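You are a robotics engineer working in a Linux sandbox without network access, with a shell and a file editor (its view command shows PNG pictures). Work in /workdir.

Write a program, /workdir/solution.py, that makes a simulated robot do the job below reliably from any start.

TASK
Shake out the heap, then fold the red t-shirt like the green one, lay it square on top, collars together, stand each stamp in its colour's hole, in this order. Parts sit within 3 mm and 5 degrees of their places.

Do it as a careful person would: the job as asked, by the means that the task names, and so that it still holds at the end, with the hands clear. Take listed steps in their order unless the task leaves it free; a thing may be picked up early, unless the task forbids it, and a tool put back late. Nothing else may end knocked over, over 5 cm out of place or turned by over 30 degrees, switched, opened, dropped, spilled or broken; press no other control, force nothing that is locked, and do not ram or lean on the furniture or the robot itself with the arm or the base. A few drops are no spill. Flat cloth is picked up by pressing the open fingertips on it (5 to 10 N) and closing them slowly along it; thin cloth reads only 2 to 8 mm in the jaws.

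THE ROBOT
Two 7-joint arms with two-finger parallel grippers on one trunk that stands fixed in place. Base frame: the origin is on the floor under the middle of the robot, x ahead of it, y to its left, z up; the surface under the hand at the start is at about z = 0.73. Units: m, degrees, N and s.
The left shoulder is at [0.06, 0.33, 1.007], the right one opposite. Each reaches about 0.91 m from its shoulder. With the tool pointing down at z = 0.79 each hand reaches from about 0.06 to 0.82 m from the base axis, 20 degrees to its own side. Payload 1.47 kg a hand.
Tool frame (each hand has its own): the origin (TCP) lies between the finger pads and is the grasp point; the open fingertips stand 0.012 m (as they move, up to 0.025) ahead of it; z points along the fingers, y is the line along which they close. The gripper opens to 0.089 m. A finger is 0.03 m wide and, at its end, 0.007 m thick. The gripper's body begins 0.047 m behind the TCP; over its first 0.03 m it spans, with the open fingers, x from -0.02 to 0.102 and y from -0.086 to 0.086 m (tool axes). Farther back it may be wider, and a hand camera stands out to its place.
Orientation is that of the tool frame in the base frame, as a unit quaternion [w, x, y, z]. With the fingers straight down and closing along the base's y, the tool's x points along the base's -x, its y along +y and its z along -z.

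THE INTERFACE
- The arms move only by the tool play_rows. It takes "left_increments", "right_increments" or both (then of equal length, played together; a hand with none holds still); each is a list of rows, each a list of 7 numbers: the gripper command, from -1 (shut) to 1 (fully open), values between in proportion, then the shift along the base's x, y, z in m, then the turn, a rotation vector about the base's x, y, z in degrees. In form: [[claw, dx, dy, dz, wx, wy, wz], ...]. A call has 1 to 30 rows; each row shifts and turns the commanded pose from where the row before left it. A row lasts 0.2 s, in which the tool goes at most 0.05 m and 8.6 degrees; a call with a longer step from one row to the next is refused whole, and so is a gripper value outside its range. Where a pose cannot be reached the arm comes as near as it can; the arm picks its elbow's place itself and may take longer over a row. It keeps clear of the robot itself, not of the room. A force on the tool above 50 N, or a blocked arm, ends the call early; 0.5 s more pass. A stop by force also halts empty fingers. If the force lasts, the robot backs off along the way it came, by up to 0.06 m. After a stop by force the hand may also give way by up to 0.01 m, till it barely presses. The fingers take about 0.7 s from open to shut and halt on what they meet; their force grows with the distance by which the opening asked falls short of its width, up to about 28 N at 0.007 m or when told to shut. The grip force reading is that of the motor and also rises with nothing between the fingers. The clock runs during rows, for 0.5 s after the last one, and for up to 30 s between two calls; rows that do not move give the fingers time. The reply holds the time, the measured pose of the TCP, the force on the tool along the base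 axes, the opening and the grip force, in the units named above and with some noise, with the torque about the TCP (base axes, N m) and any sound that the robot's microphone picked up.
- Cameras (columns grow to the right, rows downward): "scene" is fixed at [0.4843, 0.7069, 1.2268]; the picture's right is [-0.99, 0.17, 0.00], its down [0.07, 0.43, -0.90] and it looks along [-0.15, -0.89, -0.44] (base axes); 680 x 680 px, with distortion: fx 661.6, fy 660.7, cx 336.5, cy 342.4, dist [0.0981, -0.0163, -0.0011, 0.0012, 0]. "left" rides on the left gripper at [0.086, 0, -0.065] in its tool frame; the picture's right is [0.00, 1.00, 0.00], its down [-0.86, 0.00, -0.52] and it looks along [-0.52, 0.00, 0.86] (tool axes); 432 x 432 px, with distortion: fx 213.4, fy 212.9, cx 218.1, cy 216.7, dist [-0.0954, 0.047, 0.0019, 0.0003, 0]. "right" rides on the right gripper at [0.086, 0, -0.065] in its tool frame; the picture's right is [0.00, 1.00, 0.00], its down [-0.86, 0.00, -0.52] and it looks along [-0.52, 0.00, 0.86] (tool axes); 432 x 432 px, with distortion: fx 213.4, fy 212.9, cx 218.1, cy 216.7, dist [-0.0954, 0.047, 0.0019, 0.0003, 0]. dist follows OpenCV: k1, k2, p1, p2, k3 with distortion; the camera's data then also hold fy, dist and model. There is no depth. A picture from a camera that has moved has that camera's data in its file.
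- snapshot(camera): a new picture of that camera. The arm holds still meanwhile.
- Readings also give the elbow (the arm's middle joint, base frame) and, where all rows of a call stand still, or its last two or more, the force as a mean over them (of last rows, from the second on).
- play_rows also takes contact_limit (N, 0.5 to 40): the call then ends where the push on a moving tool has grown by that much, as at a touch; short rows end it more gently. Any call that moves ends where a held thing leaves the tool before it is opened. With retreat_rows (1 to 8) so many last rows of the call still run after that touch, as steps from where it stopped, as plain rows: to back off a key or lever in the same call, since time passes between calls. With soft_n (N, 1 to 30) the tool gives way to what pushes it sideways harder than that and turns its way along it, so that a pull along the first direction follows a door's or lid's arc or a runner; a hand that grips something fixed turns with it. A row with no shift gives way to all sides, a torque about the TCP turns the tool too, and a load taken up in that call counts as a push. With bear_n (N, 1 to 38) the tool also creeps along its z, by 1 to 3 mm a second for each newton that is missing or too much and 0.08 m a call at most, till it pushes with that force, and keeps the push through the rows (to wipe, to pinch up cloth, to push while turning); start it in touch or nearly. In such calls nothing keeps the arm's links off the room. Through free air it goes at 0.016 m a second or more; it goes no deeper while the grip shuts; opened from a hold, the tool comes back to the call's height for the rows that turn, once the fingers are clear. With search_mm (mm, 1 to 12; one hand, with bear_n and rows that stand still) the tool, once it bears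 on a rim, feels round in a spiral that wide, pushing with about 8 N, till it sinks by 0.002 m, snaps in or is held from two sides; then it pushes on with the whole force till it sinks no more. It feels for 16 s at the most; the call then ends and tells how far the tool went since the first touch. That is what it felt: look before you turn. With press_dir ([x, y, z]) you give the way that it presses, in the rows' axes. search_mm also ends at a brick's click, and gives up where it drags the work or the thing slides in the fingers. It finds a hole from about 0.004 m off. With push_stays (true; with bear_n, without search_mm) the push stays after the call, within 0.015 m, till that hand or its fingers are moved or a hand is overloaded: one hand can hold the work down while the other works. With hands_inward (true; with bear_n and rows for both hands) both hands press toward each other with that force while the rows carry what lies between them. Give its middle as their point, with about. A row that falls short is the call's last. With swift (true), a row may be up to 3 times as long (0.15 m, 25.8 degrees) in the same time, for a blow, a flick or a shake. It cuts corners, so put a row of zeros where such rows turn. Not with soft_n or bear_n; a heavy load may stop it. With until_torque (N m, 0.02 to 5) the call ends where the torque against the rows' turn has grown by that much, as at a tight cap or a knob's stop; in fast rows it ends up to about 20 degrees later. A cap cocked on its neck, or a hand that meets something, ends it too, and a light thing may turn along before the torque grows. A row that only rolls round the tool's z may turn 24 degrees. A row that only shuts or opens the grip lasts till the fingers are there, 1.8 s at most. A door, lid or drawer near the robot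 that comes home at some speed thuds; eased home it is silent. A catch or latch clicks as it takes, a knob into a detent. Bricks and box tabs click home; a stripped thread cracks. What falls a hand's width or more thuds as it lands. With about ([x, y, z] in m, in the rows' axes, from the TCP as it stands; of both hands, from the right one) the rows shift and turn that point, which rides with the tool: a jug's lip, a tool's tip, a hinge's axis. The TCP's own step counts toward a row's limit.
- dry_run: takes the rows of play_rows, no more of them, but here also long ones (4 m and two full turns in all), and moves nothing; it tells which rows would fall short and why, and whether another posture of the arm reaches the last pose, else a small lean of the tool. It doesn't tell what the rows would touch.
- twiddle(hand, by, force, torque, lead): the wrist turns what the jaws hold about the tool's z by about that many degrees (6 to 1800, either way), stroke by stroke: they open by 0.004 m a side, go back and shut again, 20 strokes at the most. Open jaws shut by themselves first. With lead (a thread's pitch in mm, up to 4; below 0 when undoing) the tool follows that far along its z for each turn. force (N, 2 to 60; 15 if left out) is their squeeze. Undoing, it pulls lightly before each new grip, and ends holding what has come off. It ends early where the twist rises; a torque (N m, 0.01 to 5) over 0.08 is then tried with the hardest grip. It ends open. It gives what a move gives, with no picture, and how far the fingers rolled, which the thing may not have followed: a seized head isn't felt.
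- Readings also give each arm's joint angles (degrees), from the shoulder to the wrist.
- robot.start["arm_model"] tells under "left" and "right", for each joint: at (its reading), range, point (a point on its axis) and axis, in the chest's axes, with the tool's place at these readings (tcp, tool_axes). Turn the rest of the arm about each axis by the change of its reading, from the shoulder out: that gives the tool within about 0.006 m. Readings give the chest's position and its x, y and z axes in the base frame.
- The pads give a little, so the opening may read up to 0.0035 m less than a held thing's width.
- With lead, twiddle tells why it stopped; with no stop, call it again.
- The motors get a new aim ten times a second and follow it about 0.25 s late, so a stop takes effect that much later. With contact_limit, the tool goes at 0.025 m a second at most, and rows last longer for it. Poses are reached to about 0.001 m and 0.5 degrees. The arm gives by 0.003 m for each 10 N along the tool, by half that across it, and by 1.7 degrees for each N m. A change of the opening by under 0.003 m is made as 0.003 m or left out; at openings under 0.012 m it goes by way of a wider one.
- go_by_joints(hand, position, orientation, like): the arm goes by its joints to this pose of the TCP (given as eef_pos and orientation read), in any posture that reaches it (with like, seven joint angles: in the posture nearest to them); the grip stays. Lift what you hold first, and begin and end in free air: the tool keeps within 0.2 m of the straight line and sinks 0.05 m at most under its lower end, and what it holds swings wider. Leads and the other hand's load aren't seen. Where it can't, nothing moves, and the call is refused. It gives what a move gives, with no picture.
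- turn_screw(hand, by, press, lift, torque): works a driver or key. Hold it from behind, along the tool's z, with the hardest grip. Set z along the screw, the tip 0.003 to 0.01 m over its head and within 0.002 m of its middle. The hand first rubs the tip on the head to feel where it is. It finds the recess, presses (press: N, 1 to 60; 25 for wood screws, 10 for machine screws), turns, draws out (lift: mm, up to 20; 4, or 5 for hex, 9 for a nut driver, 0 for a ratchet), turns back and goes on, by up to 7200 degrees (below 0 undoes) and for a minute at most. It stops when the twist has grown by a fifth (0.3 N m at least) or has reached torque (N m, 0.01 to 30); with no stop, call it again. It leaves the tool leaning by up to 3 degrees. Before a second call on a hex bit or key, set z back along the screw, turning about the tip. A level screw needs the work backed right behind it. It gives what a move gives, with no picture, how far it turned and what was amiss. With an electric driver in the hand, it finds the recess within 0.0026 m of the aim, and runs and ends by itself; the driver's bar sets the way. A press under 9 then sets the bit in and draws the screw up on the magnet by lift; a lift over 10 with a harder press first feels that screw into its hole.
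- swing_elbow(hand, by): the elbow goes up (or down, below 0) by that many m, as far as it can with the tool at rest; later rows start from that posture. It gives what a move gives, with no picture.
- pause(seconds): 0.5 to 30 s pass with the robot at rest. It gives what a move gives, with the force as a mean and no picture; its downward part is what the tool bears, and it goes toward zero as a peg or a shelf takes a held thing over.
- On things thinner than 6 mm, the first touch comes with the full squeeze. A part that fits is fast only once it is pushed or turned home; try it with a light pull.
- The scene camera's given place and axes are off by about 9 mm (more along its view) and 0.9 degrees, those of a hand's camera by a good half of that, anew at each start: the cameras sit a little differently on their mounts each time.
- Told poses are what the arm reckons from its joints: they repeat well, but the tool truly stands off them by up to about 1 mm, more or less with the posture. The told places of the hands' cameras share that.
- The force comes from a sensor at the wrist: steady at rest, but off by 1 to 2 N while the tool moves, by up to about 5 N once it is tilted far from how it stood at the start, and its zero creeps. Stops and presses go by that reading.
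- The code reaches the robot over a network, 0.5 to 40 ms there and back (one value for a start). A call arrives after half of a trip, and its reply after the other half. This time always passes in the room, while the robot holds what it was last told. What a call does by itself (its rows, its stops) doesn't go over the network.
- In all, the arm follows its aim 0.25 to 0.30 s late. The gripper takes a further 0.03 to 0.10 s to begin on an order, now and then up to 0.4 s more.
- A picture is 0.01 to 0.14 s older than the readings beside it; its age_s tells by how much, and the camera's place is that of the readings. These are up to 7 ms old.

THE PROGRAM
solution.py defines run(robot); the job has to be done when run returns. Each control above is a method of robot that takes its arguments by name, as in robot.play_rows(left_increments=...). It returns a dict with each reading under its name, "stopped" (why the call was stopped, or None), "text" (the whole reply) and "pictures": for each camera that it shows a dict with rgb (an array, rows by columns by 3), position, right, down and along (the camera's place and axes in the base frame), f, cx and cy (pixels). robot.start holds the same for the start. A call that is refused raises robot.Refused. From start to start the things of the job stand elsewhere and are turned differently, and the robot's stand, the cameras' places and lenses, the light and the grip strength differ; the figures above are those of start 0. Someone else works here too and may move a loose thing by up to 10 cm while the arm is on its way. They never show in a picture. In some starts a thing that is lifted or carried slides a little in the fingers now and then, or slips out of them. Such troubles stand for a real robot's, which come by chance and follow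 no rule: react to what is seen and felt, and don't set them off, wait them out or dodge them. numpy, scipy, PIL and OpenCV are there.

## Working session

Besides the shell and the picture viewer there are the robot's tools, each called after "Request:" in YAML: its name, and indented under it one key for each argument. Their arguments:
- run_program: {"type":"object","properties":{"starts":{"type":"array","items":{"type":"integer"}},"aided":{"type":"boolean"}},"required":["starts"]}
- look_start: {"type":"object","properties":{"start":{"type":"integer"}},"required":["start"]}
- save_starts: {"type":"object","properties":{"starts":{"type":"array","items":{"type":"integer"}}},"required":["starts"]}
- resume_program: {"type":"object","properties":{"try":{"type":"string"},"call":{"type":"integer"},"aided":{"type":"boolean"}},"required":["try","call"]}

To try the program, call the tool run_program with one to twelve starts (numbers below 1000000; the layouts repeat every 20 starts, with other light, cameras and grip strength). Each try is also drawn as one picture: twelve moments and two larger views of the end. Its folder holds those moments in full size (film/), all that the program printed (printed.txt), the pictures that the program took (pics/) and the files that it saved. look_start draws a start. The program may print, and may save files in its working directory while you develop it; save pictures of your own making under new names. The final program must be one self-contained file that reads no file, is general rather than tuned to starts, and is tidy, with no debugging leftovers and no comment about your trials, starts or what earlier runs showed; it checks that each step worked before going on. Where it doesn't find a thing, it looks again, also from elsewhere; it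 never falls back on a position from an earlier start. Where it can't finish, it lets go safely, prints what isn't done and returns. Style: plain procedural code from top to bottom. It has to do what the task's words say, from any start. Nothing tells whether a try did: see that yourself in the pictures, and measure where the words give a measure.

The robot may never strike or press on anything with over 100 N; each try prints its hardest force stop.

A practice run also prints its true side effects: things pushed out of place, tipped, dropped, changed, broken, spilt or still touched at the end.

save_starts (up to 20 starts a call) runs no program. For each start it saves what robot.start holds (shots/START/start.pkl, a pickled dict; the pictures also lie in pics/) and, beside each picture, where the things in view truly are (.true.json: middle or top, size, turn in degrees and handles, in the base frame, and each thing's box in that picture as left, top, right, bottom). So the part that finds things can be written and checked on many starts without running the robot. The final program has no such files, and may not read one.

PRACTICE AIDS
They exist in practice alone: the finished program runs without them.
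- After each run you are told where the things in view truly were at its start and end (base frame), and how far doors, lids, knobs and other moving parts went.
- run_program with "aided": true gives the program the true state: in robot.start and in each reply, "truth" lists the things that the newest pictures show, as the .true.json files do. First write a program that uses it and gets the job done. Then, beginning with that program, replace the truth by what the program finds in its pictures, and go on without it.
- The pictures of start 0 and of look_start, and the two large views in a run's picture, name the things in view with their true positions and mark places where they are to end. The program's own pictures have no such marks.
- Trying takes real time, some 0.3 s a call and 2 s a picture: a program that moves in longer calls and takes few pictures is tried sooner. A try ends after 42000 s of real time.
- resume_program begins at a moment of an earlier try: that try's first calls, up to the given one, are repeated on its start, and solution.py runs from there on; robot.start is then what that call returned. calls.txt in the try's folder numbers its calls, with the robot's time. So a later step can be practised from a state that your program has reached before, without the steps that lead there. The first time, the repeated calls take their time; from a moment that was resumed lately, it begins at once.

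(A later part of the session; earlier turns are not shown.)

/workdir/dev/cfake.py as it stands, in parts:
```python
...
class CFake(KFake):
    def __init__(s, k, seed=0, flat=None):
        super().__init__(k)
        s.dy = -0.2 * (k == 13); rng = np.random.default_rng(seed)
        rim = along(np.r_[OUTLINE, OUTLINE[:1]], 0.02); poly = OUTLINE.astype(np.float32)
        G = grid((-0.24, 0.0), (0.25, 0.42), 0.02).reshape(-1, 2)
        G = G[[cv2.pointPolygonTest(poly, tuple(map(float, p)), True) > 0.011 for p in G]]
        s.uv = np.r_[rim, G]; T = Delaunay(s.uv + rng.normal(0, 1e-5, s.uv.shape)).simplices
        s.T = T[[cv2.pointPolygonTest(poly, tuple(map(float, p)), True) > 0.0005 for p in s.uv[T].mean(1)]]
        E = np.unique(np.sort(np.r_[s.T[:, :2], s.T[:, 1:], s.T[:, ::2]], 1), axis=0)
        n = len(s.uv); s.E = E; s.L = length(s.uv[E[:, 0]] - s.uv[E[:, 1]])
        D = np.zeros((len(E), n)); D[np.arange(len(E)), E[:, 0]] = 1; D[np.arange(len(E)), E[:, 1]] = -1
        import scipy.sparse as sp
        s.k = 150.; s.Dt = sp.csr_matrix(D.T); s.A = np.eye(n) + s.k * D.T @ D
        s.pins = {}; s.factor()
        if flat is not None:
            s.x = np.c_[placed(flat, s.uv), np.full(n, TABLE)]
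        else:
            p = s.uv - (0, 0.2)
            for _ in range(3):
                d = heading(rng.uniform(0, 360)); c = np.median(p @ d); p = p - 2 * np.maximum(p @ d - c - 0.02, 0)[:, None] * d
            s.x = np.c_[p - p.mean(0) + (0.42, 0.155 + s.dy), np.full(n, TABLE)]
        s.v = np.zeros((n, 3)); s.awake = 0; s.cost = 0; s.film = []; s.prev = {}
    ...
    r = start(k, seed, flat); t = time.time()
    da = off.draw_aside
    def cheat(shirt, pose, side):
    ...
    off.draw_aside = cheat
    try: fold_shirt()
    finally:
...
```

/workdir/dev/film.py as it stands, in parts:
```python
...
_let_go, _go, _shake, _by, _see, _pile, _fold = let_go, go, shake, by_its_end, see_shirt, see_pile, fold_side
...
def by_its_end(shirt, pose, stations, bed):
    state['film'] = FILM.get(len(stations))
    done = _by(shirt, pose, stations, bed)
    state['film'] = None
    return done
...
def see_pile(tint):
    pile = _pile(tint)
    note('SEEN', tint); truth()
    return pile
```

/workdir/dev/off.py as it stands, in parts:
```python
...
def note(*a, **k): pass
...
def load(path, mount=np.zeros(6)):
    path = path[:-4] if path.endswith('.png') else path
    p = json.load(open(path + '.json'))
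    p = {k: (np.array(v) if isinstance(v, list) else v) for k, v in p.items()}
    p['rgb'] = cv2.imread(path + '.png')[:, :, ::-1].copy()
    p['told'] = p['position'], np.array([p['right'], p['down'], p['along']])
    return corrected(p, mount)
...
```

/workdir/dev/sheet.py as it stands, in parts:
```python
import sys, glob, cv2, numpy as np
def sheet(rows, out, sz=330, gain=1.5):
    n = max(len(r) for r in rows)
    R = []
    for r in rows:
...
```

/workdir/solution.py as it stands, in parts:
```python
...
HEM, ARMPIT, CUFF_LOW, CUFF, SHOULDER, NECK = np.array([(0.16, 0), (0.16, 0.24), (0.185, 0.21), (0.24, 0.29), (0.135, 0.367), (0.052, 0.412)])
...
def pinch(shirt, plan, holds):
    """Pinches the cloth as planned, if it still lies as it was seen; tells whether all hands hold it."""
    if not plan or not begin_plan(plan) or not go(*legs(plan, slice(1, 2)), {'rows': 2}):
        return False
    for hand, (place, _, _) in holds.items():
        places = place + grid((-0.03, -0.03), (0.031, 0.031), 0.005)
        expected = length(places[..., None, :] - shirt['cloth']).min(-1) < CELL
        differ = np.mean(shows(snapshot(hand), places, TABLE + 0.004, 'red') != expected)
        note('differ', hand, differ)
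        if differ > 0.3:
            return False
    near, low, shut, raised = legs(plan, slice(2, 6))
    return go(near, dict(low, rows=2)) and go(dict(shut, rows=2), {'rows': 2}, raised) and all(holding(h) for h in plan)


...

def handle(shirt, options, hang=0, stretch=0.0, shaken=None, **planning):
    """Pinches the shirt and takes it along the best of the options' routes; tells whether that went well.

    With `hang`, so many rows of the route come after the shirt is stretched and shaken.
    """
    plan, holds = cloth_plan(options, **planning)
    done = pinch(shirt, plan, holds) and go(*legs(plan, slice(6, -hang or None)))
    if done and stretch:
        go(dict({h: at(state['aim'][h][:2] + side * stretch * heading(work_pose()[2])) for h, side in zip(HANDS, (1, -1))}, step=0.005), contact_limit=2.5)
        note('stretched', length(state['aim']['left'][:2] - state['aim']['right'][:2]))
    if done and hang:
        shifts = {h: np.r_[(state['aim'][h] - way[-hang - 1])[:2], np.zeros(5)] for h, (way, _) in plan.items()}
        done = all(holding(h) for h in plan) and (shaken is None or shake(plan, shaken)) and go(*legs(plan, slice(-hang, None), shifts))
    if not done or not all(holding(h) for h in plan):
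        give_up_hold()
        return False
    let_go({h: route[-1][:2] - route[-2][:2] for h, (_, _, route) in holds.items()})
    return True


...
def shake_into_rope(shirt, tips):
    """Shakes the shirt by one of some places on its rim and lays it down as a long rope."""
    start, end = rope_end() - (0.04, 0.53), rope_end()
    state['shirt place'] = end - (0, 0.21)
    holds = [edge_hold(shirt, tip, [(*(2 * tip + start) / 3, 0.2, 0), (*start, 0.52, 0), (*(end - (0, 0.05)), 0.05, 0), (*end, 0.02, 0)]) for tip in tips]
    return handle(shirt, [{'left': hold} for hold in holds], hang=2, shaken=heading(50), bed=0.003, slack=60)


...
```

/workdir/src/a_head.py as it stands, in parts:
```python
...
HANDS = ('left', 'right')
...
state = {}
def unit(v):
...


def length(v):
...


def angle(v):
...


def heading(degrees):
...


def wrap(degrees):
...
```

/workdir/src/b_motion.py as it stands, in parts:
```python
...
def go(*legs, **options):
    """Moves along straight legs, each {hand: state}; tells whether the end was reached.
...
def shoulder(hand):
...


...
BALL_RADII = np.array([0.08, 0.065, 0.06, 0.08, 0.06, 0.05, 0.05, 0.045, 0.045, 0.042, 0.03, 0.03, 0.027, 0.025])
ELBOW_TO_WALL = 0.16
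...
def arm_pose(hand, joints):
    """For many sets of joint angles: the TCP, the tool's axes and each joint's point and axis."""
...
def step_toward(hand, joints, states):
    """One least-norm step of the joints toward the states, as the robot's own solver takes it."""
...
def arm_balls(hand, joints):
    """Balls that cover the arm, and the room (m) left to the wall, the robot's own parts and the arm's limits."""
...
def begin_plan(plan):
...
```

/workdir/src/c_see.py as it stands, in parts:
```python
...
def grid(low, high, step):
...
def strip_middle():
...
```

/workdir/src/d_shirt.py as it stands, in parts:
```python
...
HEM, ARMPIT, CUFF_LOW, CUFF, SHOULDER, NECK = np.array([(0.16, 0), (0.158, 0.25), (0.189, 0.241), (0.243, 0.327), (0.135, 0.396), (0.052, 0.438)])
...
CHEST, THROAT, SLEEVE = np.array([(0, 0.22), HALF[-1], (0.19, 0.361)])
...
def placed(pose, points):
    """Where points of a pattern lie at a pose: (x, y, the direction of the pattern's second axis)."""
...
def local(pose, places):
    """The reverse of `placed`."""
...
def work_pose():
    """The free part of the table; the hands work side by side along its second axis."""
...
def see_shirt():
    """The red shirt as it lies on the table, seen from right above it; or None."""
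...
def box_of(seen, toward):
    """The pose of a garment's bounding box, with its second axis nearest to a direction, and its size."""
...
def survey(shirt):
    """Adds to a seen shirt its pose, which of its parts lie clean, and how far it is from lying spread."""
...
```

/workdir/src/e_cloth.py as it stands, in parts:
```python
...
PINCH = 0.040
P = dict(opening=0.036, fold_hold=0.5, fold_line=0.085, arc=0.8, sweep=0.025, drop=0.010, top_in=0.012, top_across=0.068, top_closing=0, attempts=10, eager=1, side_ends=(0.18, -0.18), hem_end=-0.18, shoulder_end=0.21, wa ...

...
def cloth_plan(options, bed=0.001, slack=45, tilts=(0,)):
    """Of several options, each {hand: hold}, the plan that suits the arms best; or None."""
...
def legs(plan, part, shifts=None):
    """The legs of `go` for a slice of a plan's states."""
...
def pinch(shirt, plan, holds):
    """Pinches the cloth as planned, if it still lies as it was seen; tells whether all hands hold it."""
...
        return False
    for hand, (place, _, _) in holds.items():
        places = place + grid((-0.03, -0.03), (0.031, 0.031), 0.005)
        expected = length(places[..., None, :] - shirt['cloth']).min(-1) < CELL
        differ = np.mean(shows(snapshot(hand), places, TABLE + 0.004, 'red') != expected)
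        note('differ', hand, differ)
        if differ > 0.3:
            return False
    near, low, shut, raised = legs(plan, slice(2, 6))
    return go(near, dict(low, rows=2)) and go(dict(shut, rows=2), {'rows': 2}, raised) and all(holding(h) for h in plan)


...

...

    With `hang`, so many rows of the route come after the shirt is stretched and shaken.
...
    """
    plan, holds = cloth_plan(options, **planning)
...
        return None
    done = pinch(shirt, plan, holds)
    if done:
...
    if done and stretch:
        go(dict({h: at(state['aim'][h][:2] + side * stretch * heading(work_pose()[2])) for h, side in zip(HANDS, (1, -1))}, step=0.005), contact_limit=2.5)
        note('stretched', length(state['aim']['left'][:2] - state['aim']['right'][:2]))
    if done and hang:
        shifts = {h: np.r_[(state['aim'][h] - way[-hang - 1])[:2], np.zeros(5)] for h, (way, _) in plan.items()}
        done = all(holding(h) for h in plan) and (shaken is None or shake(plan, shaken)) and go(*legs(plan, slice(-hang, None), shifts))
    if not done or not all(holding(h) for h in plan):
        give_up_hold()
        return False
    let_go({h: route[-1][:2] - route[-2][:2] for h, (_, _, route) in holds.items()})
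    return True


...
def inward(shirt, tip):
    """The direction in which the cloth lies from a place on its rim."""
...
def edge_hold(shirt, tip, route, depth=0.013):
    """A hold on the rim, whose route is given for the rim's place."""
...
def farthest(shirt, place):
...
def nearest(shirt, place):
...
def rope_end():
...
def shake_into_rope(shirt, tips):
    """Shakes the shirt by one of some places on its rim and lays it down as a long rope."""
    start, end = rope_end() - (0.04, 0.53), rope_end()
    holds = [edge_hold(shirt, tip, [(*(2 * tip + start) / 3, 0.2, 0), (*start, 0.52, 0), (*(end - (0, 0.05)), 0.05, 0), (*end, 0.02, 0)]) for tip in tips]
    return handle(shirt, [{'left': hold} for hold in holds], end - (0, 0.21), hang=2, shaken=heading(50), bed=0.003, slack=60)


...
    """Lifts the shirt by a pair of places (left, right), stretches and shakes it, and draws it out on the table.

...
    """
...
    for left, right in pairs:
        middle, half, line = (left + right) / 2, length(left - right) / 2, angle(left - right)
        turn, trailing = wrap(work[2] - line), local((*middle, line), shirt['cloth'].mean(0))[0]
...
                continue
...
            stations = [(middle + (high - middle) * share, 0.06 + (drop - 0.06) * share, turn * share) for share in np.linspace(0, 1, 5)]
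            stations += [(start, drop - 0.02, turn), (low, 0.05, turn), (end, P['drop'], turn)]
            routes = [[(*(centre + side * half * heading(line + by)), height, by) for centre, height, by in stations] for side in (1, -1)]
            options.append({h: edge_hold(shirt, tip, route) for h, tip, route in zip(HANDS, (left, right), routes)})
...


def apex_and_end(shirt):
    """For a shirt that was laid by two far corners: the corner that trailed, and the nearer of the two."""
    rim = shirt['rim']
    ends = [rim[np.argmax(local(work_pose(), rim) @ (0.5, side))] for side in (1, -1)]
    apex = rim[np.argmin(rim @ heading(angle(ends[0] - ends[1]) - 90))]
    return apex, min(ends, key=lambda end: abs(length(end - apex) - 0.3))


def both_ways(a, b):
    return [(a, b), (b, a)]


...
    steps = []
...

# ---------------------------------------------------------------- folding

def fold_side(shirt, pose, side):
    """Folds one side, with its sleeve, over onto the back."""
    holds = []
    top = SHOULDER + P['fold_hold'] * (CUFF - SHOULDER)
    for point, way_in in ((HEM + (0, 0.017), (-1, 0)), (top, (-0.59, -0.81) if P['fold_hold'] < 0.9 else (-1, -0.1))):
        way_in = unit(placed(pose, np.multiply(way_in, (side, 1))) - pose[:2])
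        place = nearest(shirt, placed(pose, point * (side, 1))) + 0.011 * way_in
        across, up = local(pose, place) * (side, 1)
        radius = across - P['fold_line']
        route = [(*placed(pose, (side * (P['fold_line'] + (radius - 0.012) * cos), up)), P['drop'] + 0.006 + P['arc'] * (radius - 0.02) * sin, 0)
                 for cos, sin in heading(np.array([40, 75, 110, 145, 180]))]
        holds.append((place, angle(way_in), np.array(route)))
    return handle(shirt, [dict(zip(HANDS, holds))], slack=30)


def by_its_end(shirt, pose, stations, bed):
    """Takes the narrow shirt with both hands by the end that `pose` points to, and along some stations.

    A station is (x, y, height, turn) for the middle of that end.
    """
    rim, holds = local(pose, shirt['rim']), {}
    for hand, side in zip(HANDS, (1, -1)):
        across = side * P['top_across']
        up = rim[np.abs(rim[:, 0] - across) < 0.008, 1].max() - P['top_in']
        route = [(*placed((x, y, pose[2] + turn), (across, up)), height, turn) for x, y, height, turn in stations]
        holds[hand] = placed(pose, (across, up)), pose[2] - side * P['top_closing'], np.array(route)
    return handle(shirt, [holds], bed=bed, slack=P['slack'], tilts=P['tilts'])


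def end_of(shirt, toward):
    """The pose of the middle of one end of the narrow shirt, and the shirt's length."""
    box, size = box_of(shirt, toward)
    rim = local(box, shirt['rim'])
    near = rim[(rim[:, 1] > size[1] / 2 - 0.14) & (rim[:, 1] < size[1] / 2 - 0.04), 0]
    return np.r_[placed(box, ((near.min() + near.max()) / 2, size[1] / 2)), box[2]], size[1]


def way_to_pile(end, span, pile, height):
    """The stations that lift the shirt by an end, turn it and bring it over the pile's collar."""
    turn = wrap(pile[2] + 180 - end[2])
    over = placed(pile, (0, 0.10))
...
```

```bash
cd /workdir && grep -n "def survey" src/d_shirt.py && python3 - <<'EOF'
p='src/e_cloth.py'; s=open(p).read()
a=s.index("def hang_and_lay("); b=s.index("# ---------------------------------------------------------------- folding")
new='''def hang_and_lay(shirt, pairs, hanging, stretch, ends, aside=0.0, flip=None):
    """Lifts the shirt by a pair of places (left, right), stretches and shakes it, and draws it out on the table.

    `hanging` is how far it hangs down, `ends` are where along the work area's first axis the hands may
    come down, and `flip` asks to turn the shirt over, or not to.
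    """
    work, options, drop = work_pose(), [], hanging + 0.025
    for left, right in pairs:
        middle, half, line = (left + right) / 2, length(left - right) / 2, angle(left - right)
        turn, trailing = wrap(work[2] - line), local((*middle, line), shirt['cloth'].mean(0))[0]
        for last in ends:
            if abs(turn) > 130 or flip not in (None, trailing * last > 0):
                continue
            first = last - np.sign(last) * (hanging + 0.04)
            high, start, low, end = placed(work, np.c_[(0.5 * first, first, last - 0.07 * np.sign(last), last), [aside] * 4])
            stations = [(middle + (high - middle) * share, 0.06 + (drop - 0.06) * share, turn * share) for share in np.linspace(0, 1, 5)]
            stations += [(start, drop - 0.02, turn), (low, 0.05, turn), (end, P['drop'], turn)]
            routes = [[(*(centre + side * half * heading(line + by)), height, by) for centre, height, by in stations] for side in (1, -1)]
            options.append({h: edge_hold(shirt, tip, route) for h, tip, route in zip(HANDS, (left, right), routes)})
    return handle(shirt, options, work[:2], hang=3, stretch=stretch, shaken=heading(work[2] - 90), bed=0.002)


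def apex_and_end(shirt):
    """For a shirt that was laid by two far corners: the corner that trailed, and the nearer of the two."""
    rim = shirt['rim']
    ends = [rim[np.argmax(local(work_pose(), rim) @ (0.5, side))] for side in (1, -1)]
    apex = rim[np.argmin(rim @ heading(angle(ends[0] - ends[1]) - 90))]
    return apex, min(ends, key=lambda end: abs(length(end - apex) - 0.3))


def both_ways(a, b):
    return [(a, b), (b, a)]


def spreading_steps(shirt, history):
    """The steps that may spread the shirt further, the most promising first."""
    steps = []
    if shirt['collar'] is not None and shirt['area'] > 0.115:
        worth = {side: min(shirt['sleeves'][side], 0.21) - min(shirt['sleeves'][-side], 0.21) for side in shirt['hems']}
        steps += [('side', side) for side in sorted(worth, key=worth.get, reverse=True)]
    if len(shirt['hems']) == 2:
        steps.append(('hem', 0))
    if shirt['collar'] is not None:
        steps.append(('shoulders', 0))
    steps = [step for step in steps if history[-3:].count(step[0]) < 3 - (step[0] != 'side')]
    if history[-1] == 'diagonal' and shirt['area'] > 0.045:
        steps.append(('corner', 0))
    if history[-2:] == ['rope'] * 2:
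        steps.append(('diagonal', 0))
    if history[-1] == 'rope':
        steps.append(('rope', 1))
    return steps + [('rope', 0)]


def spreading_step(shirt, step, side):
    """Takes one step; tells whether it went well, or gives None where the arms can't take it."""
    if step == 'side':
        pair = nearest(shirt, shirt['hems'][side]), nearest(shirt, placed(shirt['collar'], SLEEVE * (side, 1)))
        return hang_and_lay(shirt, [pair], 0.41, 0.012, P['side_ends'], flip=len(shirt['print']) > 300)
    if step == 'hem':
        return hang_and_lay(shirt, both_ways(*(nearest(shirt, hem) for hem in shirt['hems'].values())), 0.43, 0.025, [P['hem_end']])
    if step == 'shoulders':
        pair = [nearest(shirt, placed(shirt['collar'], SHOULDER * (side, 1))) for side in (1, -1)]
        return hang_and_lay(shirt, both_ways(*pair), 0.40, 0.012, [P['shoulder_end']])
    if step == 'corner':
        return hang_and_lay(shirt, both_ways(*apex_and_end(shirt)), 0.44, 0.04, [0.23])
    if step == 'diagonal':
        tip = farthest(shirt, rope_end())
        return hang_and_lay(shirt, [(farthest(shirt, tip), tip)], 0.31, 0.04, [0.12], aside=0.04)
    tip = farthest(shirt, rope_end() if side else shirt['cloth'].mean(0))
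    return shake_into_rope(shirt, [tip] if side else [tip, farthest(shirt, tip)])


def lies_spread(shirt, patience):
    """Tells whether the shirt lies flat and face down in the work area, with its collar toward the tray."""
    work, pose = work_pose(), shirt['pose']
    in_place = abs(wrap(pose[2] - work[2] + 180)) < 15 and length(placed(pose, CHEST) - work[:2]) < 0.08
    flat = shirt['misfit'] < 0.006 + 0.001 * patience and min(shirt['sleeves'].values()) > 0.175 - 0.01 * patience
    return in_place and flat and len(shirt['print']) < 300


def spread_shirt():
    """Shakes the shirt out till it lies spread; gives it as it lies then, or None."""
    history = ['']
    for attempt in range(P['attempts']):
        shirt = see_shirt()
        if shirt is None:
            return None
        survey(shirt)
        note('SHIRT', attempt, history[-1], 'area', shirt['area'], 'print', len(shirt['print']), shirt['pose'], 'misfit', shirt['misfit'], 'hems', list(shirt['hems']), 'collar', shirt['collar'] is not None, 'sleeves', *shirt['sleeves'].values())
        if lies_spread(shirt, P['eager'] * history.count('side')):
            return shirt
        for step, side in spreading_steps(shirt, history):
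            done = spreading_step(shirt, step, side)
            note('STEP', step, done, side)
            if done is not None:
                history.append(step if done else step + ' failed')
                break
    return None


'''
s=s[:a]+new+s[b:]
s=s.replace("attempts=10,","attempts=10, eager=1, side_ends=(0.18, -0.18), hem_end=-0.18, shoulder_end=0.21,")
s=s.replace('''def handle(shirt, options, hang=0, stretch=0.0, shaken=None, **planning):
    """Pinches the shirt and takes it along the best of the options' routes; tells whether that went well.

    With `hang`, so many rows of the route come after the shirt is stretched and shaken.
    """
    plan, holds = cloth_plan(options, **planning)
    done = pinch(shirt, plan, holds) and go(*legs(plan, slice(6, -hang or None)))
''','''def handle(shirt, options, goal, hang=0, stretch=0.0, shaken=None, **planning):
    """Pinches the shirt and takes it along the best of the options' routes, which leave it near `goal`.

    With `hang`, so many rows of the route come after the shirt is stretched and shaken.
    Tells whether that went well; gives None where the arms can follow none of the routes.
    """
    plan, holds = cloth_plan(options, **planning)
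    if plan is None:
        return None
    done = pinch(shirt, plan, holds)
    if done:
        state['shirt place'] = goal
    done = done and go(*legs(plan, slice(6, -hang or None)))
''')
s=s.replace("    if not plan or not begin_plan(plan) or not go(*legs(plan, slice(1, 2)), {'rows': 2}):","    if not begin_plan(plan) or not go(*legs(plan, slice(1, 2)), {'rows': 2}):")
s=s.replace("    state['shirt place'] = end - (0, 0.21)\n","")
s=s.replace("[{'left': hold} for hold in holds], hang=2,","[{'left': hold} for hold in holds], end - (0, 0.21), hang=2,")
open(p,'w').write(s)
EOF
cat > tmp/c7.py <<'EOF'
"""Which step would be planned on saved states."""
import sys; sys.path.insert(0,'/workdir/dev')
import off
from crep import *
import cfake
data=pickle.load(open('tmp/states%s.pkl'%sys.argv[1],'rb'))
def handle(shirt, options, goal, hang=0, stretch=0.0, shaken=None, **planning):
    rooms.clear()
    plan, holds = cloth_plan(options, **planning)
    return plan and True
off.handle=handle; rooms=[]
off.note=lambda *a: rooms.append(round(float(a[1]),3)) if a[0]=='option' else None
k=None
for e in data[int(sys.argv[2])::2]:
    if e['lab'] in('heap','rope'): continue
    if e['k']!=k: k=e['k']; cfake.start(k); state['rings']=e['p']['rings']
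    sh=survey(e['shirt']); out=[]
    for step,side in spreading_steps(sh,['',e['lab']]):
        if step=='rope': break
        d=spreading_step(sh,step,side); out.append((step,side,list(rooms)))
    print('%2d#%d %-9s'%(e['k'],e['n'],e['lab']),lies_spread(sh,0),round(sh['pose'][2]),out,flush=True)
EOF
(OMP_NUM_THREADS=1 python3 tmp/c7.py 011 0 > tmp/o1 &  OMP_NUM_THREADS=1 python3 tmp/c7.py 011 1 > tmp/o2; wait); cat tmp/o1 tmp/o2 | sort -n
```

```text
128:def survey(shirt):
 0#112 diagonal  False 334 [('hem', 0, [-0.0]), ('corner', 0, [0.018, -0.042])]
 0#135 hem       False -20 [('side', -1, [-0.05]), ('side', 1, [-0.006]), ('hem', 0, [-0.0]), ('shoulders', 0, [0.013])]
 1#108 diagonal  False 114 [('shoulders', 0, [0.014]), ('corner', 0, [0.018, -0.057])]
 1#131 corner    False 88 [('shoulders', 0, [0.021, -0.05])]
 1#186 diagonal  False 278 [('corner', 0, [0.017])]
 1#209 corner    False 232 [('side', -1, [0.005]), ('shoulders', 0, [0.017, -0.067])]
 2#108 diagonal  False 116 [('shoulders', 0, [0.013]), ('corner', 0, [0.02, -0.063])]
 2#131 corner    False 94 [('side', -1, []), ('shoulders', 0, [0.022, -0.051])]
 2#154 hem       False 156 [('side', 1, [-0.062]), ('side', -1, [-0.011]), ('hem', 0, [0.003]), ('shoulders', 0, [0.001])]
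 3#112 diagonal  False 122 [('shoulders', 0, [0.018]), ('corner', 0, [0.022, -0.07])]
 3#135 corner    False 437 [('shoulders', 0, [0.024, -0.05])]
 3#200 diagonal  False 200 [('shoulders', 0, [0.025]), ('corner', 0, [-0.05, -0.001])]
 4#112 diagonal  False 118 [('corner', 0, [0.021])]
 4#135 corner    False 187 []
 4#190 diagonal  False 115 [('corner', 0, [0.023])]
 4#213 corner    False 90 [('side', -1, []), ('shoulders', 0, [0.022, -0.071])]
 5#112 diagonal  False 198 [('shoulders', 0, [0.025]), ('corner', 0, [-0.05, 0.015])]
 5#135 corner    False -110 [('side', 1, [-0.0]), ('side', -1, [0.003]), ('hem', 0, [-0.05, -0.059]), ('shoulders', 0, [0.016, -0.018])]
 5#150 draw      False -108 [('side', 1, [-0.0]), ('side', -1, [0.007]), ('hem', 0, [-0.05, -0.05]), ('shoulders', 0, [0.016, -0.003])]
 5#173 side      False -112 [('side', -1, [0.013]), ('side', 1, [-0.001]), ('hem', 0, [-0.05, -0.047]), ('shoulders', 0, [0.011, -0.001])]
 5#188 draw      True -111 [('side', -1, [0.002]), ('side', 1, [-0.0]), ('hem', 0, [-0.05, -0.05]), ('shoulders', 0, [0.019, 0.002])]
 5#211 side      False -107 [('side', 1, [-0.0]), ('side', -1, [0.005]), ('hem', 0, [-0.05, -0.05]), ('shoulders', 0, [-0.001, 0.003])]
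 6#112 diagonal  False 189 [('shoulders', 0, [0.025]), ('corner', 0, [-0.056, 0.006])]
 6#135 side      False -112 [('side', -1, [0.015]), ('side', 1, [-0.0]), ('hem', 0, [-0.05, -0.036]), ('shoulders', 0, [0.012, -0.001])]
 6#150 draw      False -112 [('side', -1, [0.001]), ('side', 1, [-0.0]), ('hem', 0, [-0.05, -0.059]), ('shoulders', 0, [0.019, -0.004])]
 6#173 side      False -113 [('side', -1, [0.014]), ('side', 1, [-0.002]), ('hem', 0, [-0.05, -0.0]), ('shoulders', 0, [0.013, -0.002])]
 6#188 draw      False -113 [('side', -1, [-0.0]), ('side', 1, [-0.0]), ('hem', 0, [-0.05, -0.05]), ('shoulders', 0, [0.018, -0.006])]
 6#211 side      False -109 [('side', 1, [-0.0]), ('side', -1, [0.003]), ('hem', 0, [-0.05, -0.05]), ('shoulders', 0, [0.016, -0.013])]
 7#112 diagonal  False 197 [('shoulders', 0, [0.024]), ('corner', 0, [-0.05, 0.011])]
 7#135 side      False -107 [('side', -1, [0.013]), ('side', 1, [-0.0]), ('hem', 0, [-0.05, -0.018]), ('shoulders', 0, [0.012, -0.001])]
 7#158 side      False -111 [('side', -1, [0.011]), ('side', 1, [-0.002]), ('hem', 0, [-0.05, -0.0]), ('shoulders', 0, [0.01, -0.002])]
 7#173 draw      False -112 [('side', -1, [0.001]), ('side', 1, [-0.0]), ('hem', 0, [-0.05, -0.05]), ('shoulders', 0, [0.018, -0.002])]
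 7#196 side      False -108 [('side', 1, [-0.0]), ('side', -1, [0.004]), ('hem', 0, [-0.05, -0.05]), ('shoulders', 0, [-0.001, -0.008])]
 7#211 draw      False -109 [('side', 1, [-0.0]), ('side', -1, [0.008]), ('hem', 0, [-0.05, -0.05]), ('shoulders', 0, [0.016, -0.0])]
 8#112 diagonal  False 113 [('shoulders', 0, [0.015]), ('corner', 0, [0.02, -0.07])]
 8#135 corner    False 89 [('shoulders', 0, [0.018, -0.05])]
 8#190 diagonal  False 198 [('corner', 0, [-0.096, 0.013])]
 8#213 corner    False 170 [('side', 1, [0.005]), ('side', -1, [-0.0]), ('hem', 0, [0.002]), ('shoulders', 0, [0.02])]
 9#112 diagonal  False 338 [('hem', 0, [-0.0]), ('corner', 0, [0.017, -0.037])]
 9#135 hem       False -22 [('side', 1, [-0.006]), ('side', -1, [-0.05]), ('hem', 0, [-0.0]), ('shoulders', 0, [0.014])]
10#112 diagonal  False 199 [('shoulders', 0, [0.025]), ('corner', 0, [-0.05, 0.006])]
10#135 side      False 249 [('shoulders', 0, [0.014, -0.001])]
10#158 side      False 248 [('shoulders', 0, [0.012, -0.002])]
10#181 side      False -108 [('side', -1, [0.015]), ('side', 1, [-0.001]), ('hem', 0, [-0.05, -0.0]), ('shoulders', 0, [0.014, -0.001])]
10#204 hem       False -18 [('side', -1, [-0.05]), ('side', 1, [-0.006]), ('hem', 0, [-0.0]), ('shoulders', 0, [0.013])]
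13#112 diagonal  False 220 [('corner', 0, [0.05, -0.072])]
13#135 corner    False 166 []
13#194 diagonal  False 116 [('shoulders', 0, [0.049]), ('corner', 0, [0.05, -0.072])]
13#217 corner    False 448 [('side', 1, []), ('shoulders', 0, [-0.037, 0.003])]
```

```bash
cd /workdir && cat > tmp/c8.py <<'EOF'
"""What limits a planned step."""
import sys; sys.path.insert(0,'/workdir/dev')
import off
from crep import *
import cfake
def explain(plan):
    for hand,(way,joints) in plan.items():
        j=joints[None].copy(); rows=[]
        for i,(a,b) in enumerate(zip(way,way[1:])):
            worst=np.ones(8)
            for s in np.linspace(a,b,13)[1:]:
                for _ in range(2): j=step_toward(hand,j,s[None])
                tcp,axes,points,d=arm_pose(hand,j); balls,_=arm_balls(hand,j); top,elbow,wrist=points[:,1],points[:,3],points[:,5]
                low,high=np.array(state['model'][hand]['range']).T
                t=[(balls[...,1]-BALL_RADII).min()-state['wall'],0.5*(elbow[0,1]-state['wall']-ELBOW_TO_WALL),(length(balls[...,:2])-BALL_RADII).min(),(length(balls[:,9:,:2]-shoulder(hand)[:2])-BALL_RADII[9:]).min()-0.06,0.002*np.minimum(j-low,high-j).min(),0.655-length(wrist-top)[0],-length(tcp[0]-s[:3])+0.02,1]
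                worst=np.minimum(worst,t)
            k=np.argmin(worst)
            if worst[k]<0.015: print('   ',hand,i+1,['wall','elbow','trunk','shoulder','joint','reach','track'][k],round(worst[k],3),'track',round(0.02-worst[6],3),b.round(3)[:6],j[0].round())
def handle(shirt, options, goal, hang=0, stretch=0.0, shaken=None, **planning):
    plan, holds = cloth_plan(options, **planning)
    if plan: explain(plan)
    return plan and True
off.handle=handle
off.note=lambda *a: print('  room',round(float(a[1]),3)) if a[0]=='option' else None
if __name__=='__main__':
    data=pickle.load(open('tmp/states%s.pkl'%sys.argv[1],'rb'))
    for spec in sys.argv[2:]:
        kn,step,side=spec.split(':'); k,n=map(int,kn.split('#'))
        e=[e for e in data if (e['k'],e['n'])==(k,n)][0]; cfake.start(k); state['rings']=e['p']['rings']
        print(spec); spreading_step(survey(e['shirt']),step,int(side))
EOF
OMP_NUM_THREADS=1 python3 tmp/c8.py 011 0#112:hem:0 0#135:side:1 5#135:side:1 5#135:side:-1 1#108:shoulders:0; grep -c "out of reach" runs/011_start*/log.txt
```

```text
0#112:hem:0
  room -0.0
    right 1 elbow 0.001 track 0.0 [  0.334   0.229   0.844 -68.939   0.     -0.   ] [ 47.  39.  23.  86. -16.  59. -38.]
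0#135:side:1
  room -0.006
    right 1 elbow 0.001 track 0.0 [  0.528   0.035   0.844 204.6    -0.     -0.   ] [28. 31. 12. 95. -8. 54. 18.]
5#135:side:1
  room -0.0
    right 1 elbow 0.001 track 0.0 [  0.419   0.099   0.844 -49.831   0.     -0.   ] [ 34.  26.  19. 105. -10.  51. -73.]
5#135:side:-1
  room 0.003
1#108:shoulders:0
  room 0.014
runs/011_start0/log.txt:0
runs/011_start1/log.txt:1
runs/011_start10/log.txt:0
runs/011_start13/log.txt:0
runs/011_start2/log.txt:0
runs/011_start3/log.txt:0
runs/011_start4/log.txt:0
runs/011_start5/log.txt:0
runs/011_start6/log.txt:0
runs/011_start7/log.txt:0
runs/011_start8/log.txt:0
runs/011_start9/log.txt:0
```

```bash
cd /workdir && python3 - <<'EOF'
p='src/e_cloth.py'; s=open(p).read()
a=s.index("def fold_side(")
new='''def fold_side(shirt, pose, side):
    """Folds one side, with its sleeve, over onto the back."""
    holds = []
    top = SHOULDER + P['fold_hold'] * (CUFF - SHOULDER)
    for point, way_in in ((HEM + (0, 0.017), (-1, 0)), (top, (-0.54, -0.84) if P['fold_hold'] < 0.9 else (-1, -0.1))):
        tip = nearest(shirt, placed(pose, point * (side, 1)))
        way_in = unit(placed(pose, np.multiply(way_in, (side, 1))) - pose[:2])
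        if length(tip - placed(pose, point * (side, 1))) > 0.02:
            way_in = inward(shirt, tip)
        place = tip + 0.011 * way_in
        across, up = local(pose, place) * (side, 1)
        radius = across - P['fold_line']
        route = [(*placed(pose, (side * (P['fold_line'] + (radius - 0.012) * cos), up)), P['drop'] + 0.006 + P['arc'] * (radius - 0.02) * sin, 0)
                 for cos, sin in heading(np.array([40, 75, 110, 145, 180]))]
        holds.append((place, angle(way_in), np.array(route)))
    return handle(shirt, [dict(zip(HANDS, holds))], placed(pose, CHEST), slack=30)


def by_its_end(shirt, pose, stations, goal, bed):
    """Takes the narrow shirt with both hands by the end that `pose` points to, and along some stations.

    A station is (x, y, height, turn) for the middle of that end.
    """
    rim, holds = local(pose, shirt['rim']), {}
    for hand, side in zip(HANDS, (1, -1)):
        across = side * P['top_across']
        up = rim[np.abs(rim[:, 0] - across) < 0.008, 1].max() - P['top_in']
        route = [(*placed((x, y, pose[2] + turn), (across, up)), height, turn) for x, y, height, turn in stations]
        holds[hand] = placed(pose, (across, up)), pose[2] - side * P['top_closing'], np.array(route)
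    return handle(shirt, [holds], goal, bed=bed, slack=P['slack'], tilts=P['tilts'])


def end_of(shirt, toward):
    """The pose of the middle of one end of the narrow shirt, and the shirt's length."""
    box, size = box_of(shirt, toward)
    rim = local(box, shirt['rim'])
    near = rim[(rim[:, 1] > size[1] / 2 - 0.14) & (rim[:, 1] < size[1] / 2 - 0.04), 0]
    return np.r_[placed(box, ((near.min() + near.max()) / 2, size[1] / 2)), box[2]], size[1]


def way_to_pile(end, pile, height):
    """The stations that lift the shirt by an end, turn it and bring it over the pile's collar."""
    turn = wrap(pile[2] + 180 - end[2])
    over = placed(pile, (0, 0.10))
    free = np.array([over[0], max(end[1], strip_middle()[1] + 0.12)])
    return [(*(end[:2] + (free - end[:2]) * share), height * rise, turn * by)
            for share, by, rise in ((0.1, 0, 0.33), (0.4, 0.3, 0.7), (0.7, 0.65, 0.93), (1, 1, 1))], turn


def lay_on_pile(shirt, toward, pile):
    """Lifts the narrow shirt by its shoulders, lays its lower half on the pile and folds the rest over it."""
    end, span = end_of(shirt, toward)
    stations, turn = way_to_pile(end, pile, 0.475)
    stations += [(*placed(pile, (0, ahead)), height, turn)
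                 for ahead, height in ((0.09, 0.47), (0.09, 0.445), (0.09, 0.445), (0.02, 0.385), (-0.12, 0.245), (-0.05, 0.205), (0.025, 0.125), (0.068, 0.055))]
    return by_its_end(shirt, end, stations, pile[:2], P['bed'])


def fold_in_half(shirt, toward):
    """Draws the narrow shirt within reach by its shoulders and lays them over onto its hem."""
    end, span = end_of(shirt, toward)
    draw = np.clip((placed(end, (0, -span))[1] - 0.25) / 0.94, 0.03, 0.17)
    stations = [(*placed(end, (0, up)), height, 0) for up, height in ((0.02, 0.03), (draw - 0.014, 0.06))]
    radius = span / 2 - 0.019
    stations += [(*placed(end, (0, draw - radius + radius * cos)), 0.024 + 0.15 * sin, 0) for cos, sin in heading(np.array([45, 75, 110, 145, 180]))]
    return by_its_end(shirt, end, stations, placed(end, (0, draw - 0.32)), P['bed'])


def carry_to_pile(shirt, toward, pile):
    """Lifts the folded shirt by its fold and lays it on the pile, its collar first."""
    end, span = end_of(shirt, toward)
    stations, turn = way_to_pile(end, pile, 0.29)
    stations += [(*placed(pile, (0, ahead)), height, turn)
                 for ahead, height in ((0.12, 0.28), (0.12, 0.24), (0.12, 0.24), (0.06, 0.195), (-0.05, 0.10), (-0.113, 0.045))]
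    return by_its_end(shirt, end, stations, pile[:2], P['bed'] + 0.002)


def fold_shirt():
    """Spreads the shirt, folds it and lays it on the green one; tells whether it lies there neatly."""
    shirt = spread_shirt()
    if shirt is None:
        return False
    pose = shirt['pose']
    for side in (1, -1):
        for _ in range(2):
            done = fold_side(shirt, pose, side)
            note('STEP', 'fold', done, side)
            shirt = see_shirt()
            note('FOLDED', side, done, box_of(shirt, pose[2]))
            if done is not False:
                break
    pile = see_pile('green')
    note('PILE', pile)
    if P['way'] == 'A':
        done = lay_on_pile(shirt, pose[2], pile[0])
    else:
        done = fold_in_half(shirt, pose[2])
        note('STEP', 'half', done)
        shirt = see_shirt()
        note('FOLDED', 0, done, box_of(shirt, pose[2]))
        done = carry_to_pile(shirt, pose[2], pile[0])
    note('STEP', 'pile', done)
    note('LAID', done, see_pile('red'))
    return done
'''
open(p,'w').write(s[:a]+new)
p='dev/cfake.py'; s=open(p).read()
a=s.index("    da = off.draw_aside"); b=s.index("    try: fold_shirt()")
s=s[:a]+'''    da = off.spreading_step
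    def cheat(shirt, step, side):
        ok = da(shirt, step, side)
        if ok and step in ('side', 'hem', 'shoulders'):
            x = r.x[:, :2] - r.x[:, :2].mean(0); fits = []
            for m in (1, -1):
                u = (r.uv - r.uv.mean(0)) * (m, 1)
                th = np.degrees(np.arctan2((u[:, 0] * x[:, 1] - u[:, 1] * x[:, 0]).sum(), (u * x).sum())) + 90
                fits.append(placed((*r.x[:, :2].mean(0), th), u))
            r.x[:, :2] = min(fits, key=lambda f: length(f - r.x[:, :2]).mean())
        return ok
    off.spreading_step = cheat
'''+s[b:]
s=s.replace("grid((-0.24, 0.0), (0.25, 0.42), 0.02)","grid((-0.24, 0.0), (0.25, 0.44), 0.02)")
open(p,'w').write(s)
p='dev/film.py'; s=open(p).read()
s=s.replace("def by_its_end(shirt, pose, stations, bed):","def by_its_end(shirt, pose, stations, goal, bed):").replace("_by(shirt, pose, stations, bed)","_by(shirt, pose, stations, goal, bed)")
open(p,'w').write(s)
EOF
(P="dict(way='A',fold_hold=1.0)" OMP_NUM_THREADS=1 timeout 500 python3 dev/cfake.py 0 1 0.70 0.3 200 > tmp/o1 2>&1 & P="dict(way='F')" OMP_NUM_THREADS=1 timeout 500 python3 dev/cfake.py 3 2 0.62 0.0 95 > tmp/o2 2>&1; wait); cat tmp/o1 tmp/o2
```

```text
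SHIRT 0  area 0.1498 print 0 [   0.701     0.2999 -159.9032] misfit 0.0015265747 hems [1, -1] collar True sleeves 0.2453 0.2438
option -0.0002 0.075
stretched 0.3546
   !! [0.1   0.019 0.204 0.024] ['shake', 'handle', 'hang_and_lay'] [0.6498 0.3656 1.1918] [0.5286 0.0324 1.1917] [[-49.   2.  45.  85.   3.  69.  23.]] [[ 11.   9.  31.  78.  -8.  72. -91.]]
STEP side True 1
SHIRT 1 side area 0.1499 print 0 [   0.555     0.4223 -105.0128] misfit 0.0012048391 hems [1, -1] collar True sleeves 0.2466 0.2425
option -0.0002 0.0861
STEP fold True 1
FOLDED 1 True (array([  0.5752,   0.191 , 255.2564]), array([0.3278, 0.4432]))
option 0.0138 0.0974
STEP fold True -1
FOLDED -1 True (array([  0.4969,   0.2115, 255.0333]), array([0.1672, 0.4437]))
PILE (array([ 0.3675, -0.268 ,  0.    ]), array([0.176, 0.218]))
option 0.0241 0.0754
STEP pile True
LAID True (array([ 0.4005, -0.269 ,  0.    ]), array([0.158, 0.192]))
cloth s 26 robot s 134 real 16 worst [0.0167 0.     0.032 ] 0.024393934131718188
SHIRT 0  area 0.1499 print 0 [ 0.6202 -0.0009 95.0436] misfit 0.0012779573 hems [1, -1] collar True sleeves 0.2437 0.2445
STEP side None 1
STEP side None -1
option -0.0002 0.0347
option -0.0355 0.0095
stretched 0.3165
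   !! [0.096 0.02  0.197 0.027] ['shake', 'handle', 'hang_and_lay'] [0.6339 0.349  1.2118] [0.5289 0.0504 1.2118] [[-17.  -1.  14.  84.   3.  73.  65.]] [[17.  8. 26. 78. -7. 68. 19.]]
STEP hem True 0
SHIRT 1 hem area 0.1505 print 1562 [  0.3033   0.3073 -20.1019] misfit 0.0021815794 hems [1, -1] collar True sleeves 0.2452 0.2445
option -0.0008 0.075
stretched 0.3536
STEP side True 1
SHIRT 2 side area 0.15 print 0 [   0.6397    0.4008 -118.8957] misfit 0.0016045155 hems [1, -1] collar True sleeves 0.2438 0.2432
option -0.0002 0.0897
STEP fold True 1
FOLDED 1 True (array([   0.6018,    0.1701, -119.4274]), array([0.3289, 0.4438]))
option 0.0308 0.1098
STEP fold True -1
FOLDED -1 True (array([   0.5337,    0.2091, -119.4191]), array([0.1679, 0.4423]))
PILE (array([ 0.3675, -0.268 ,  0.    ]), array([0.176, 0.218]))
option 0.0179 0.064
STEP half True
FOLDED 0 True (array([  0.5185,   0.176 , 243.4349]), array([0.169 , 0.2093]))
option 0.0237 0.0864
STEP pile True
LAID True (array([ 0.3395, -0.2685, -9.8658]), array([0.1837, 0.1823]))
cloth s 39 robot s 196 real 25 worst [ 0.0157 -0.0007  0.0158] 0.026864122766170343
```

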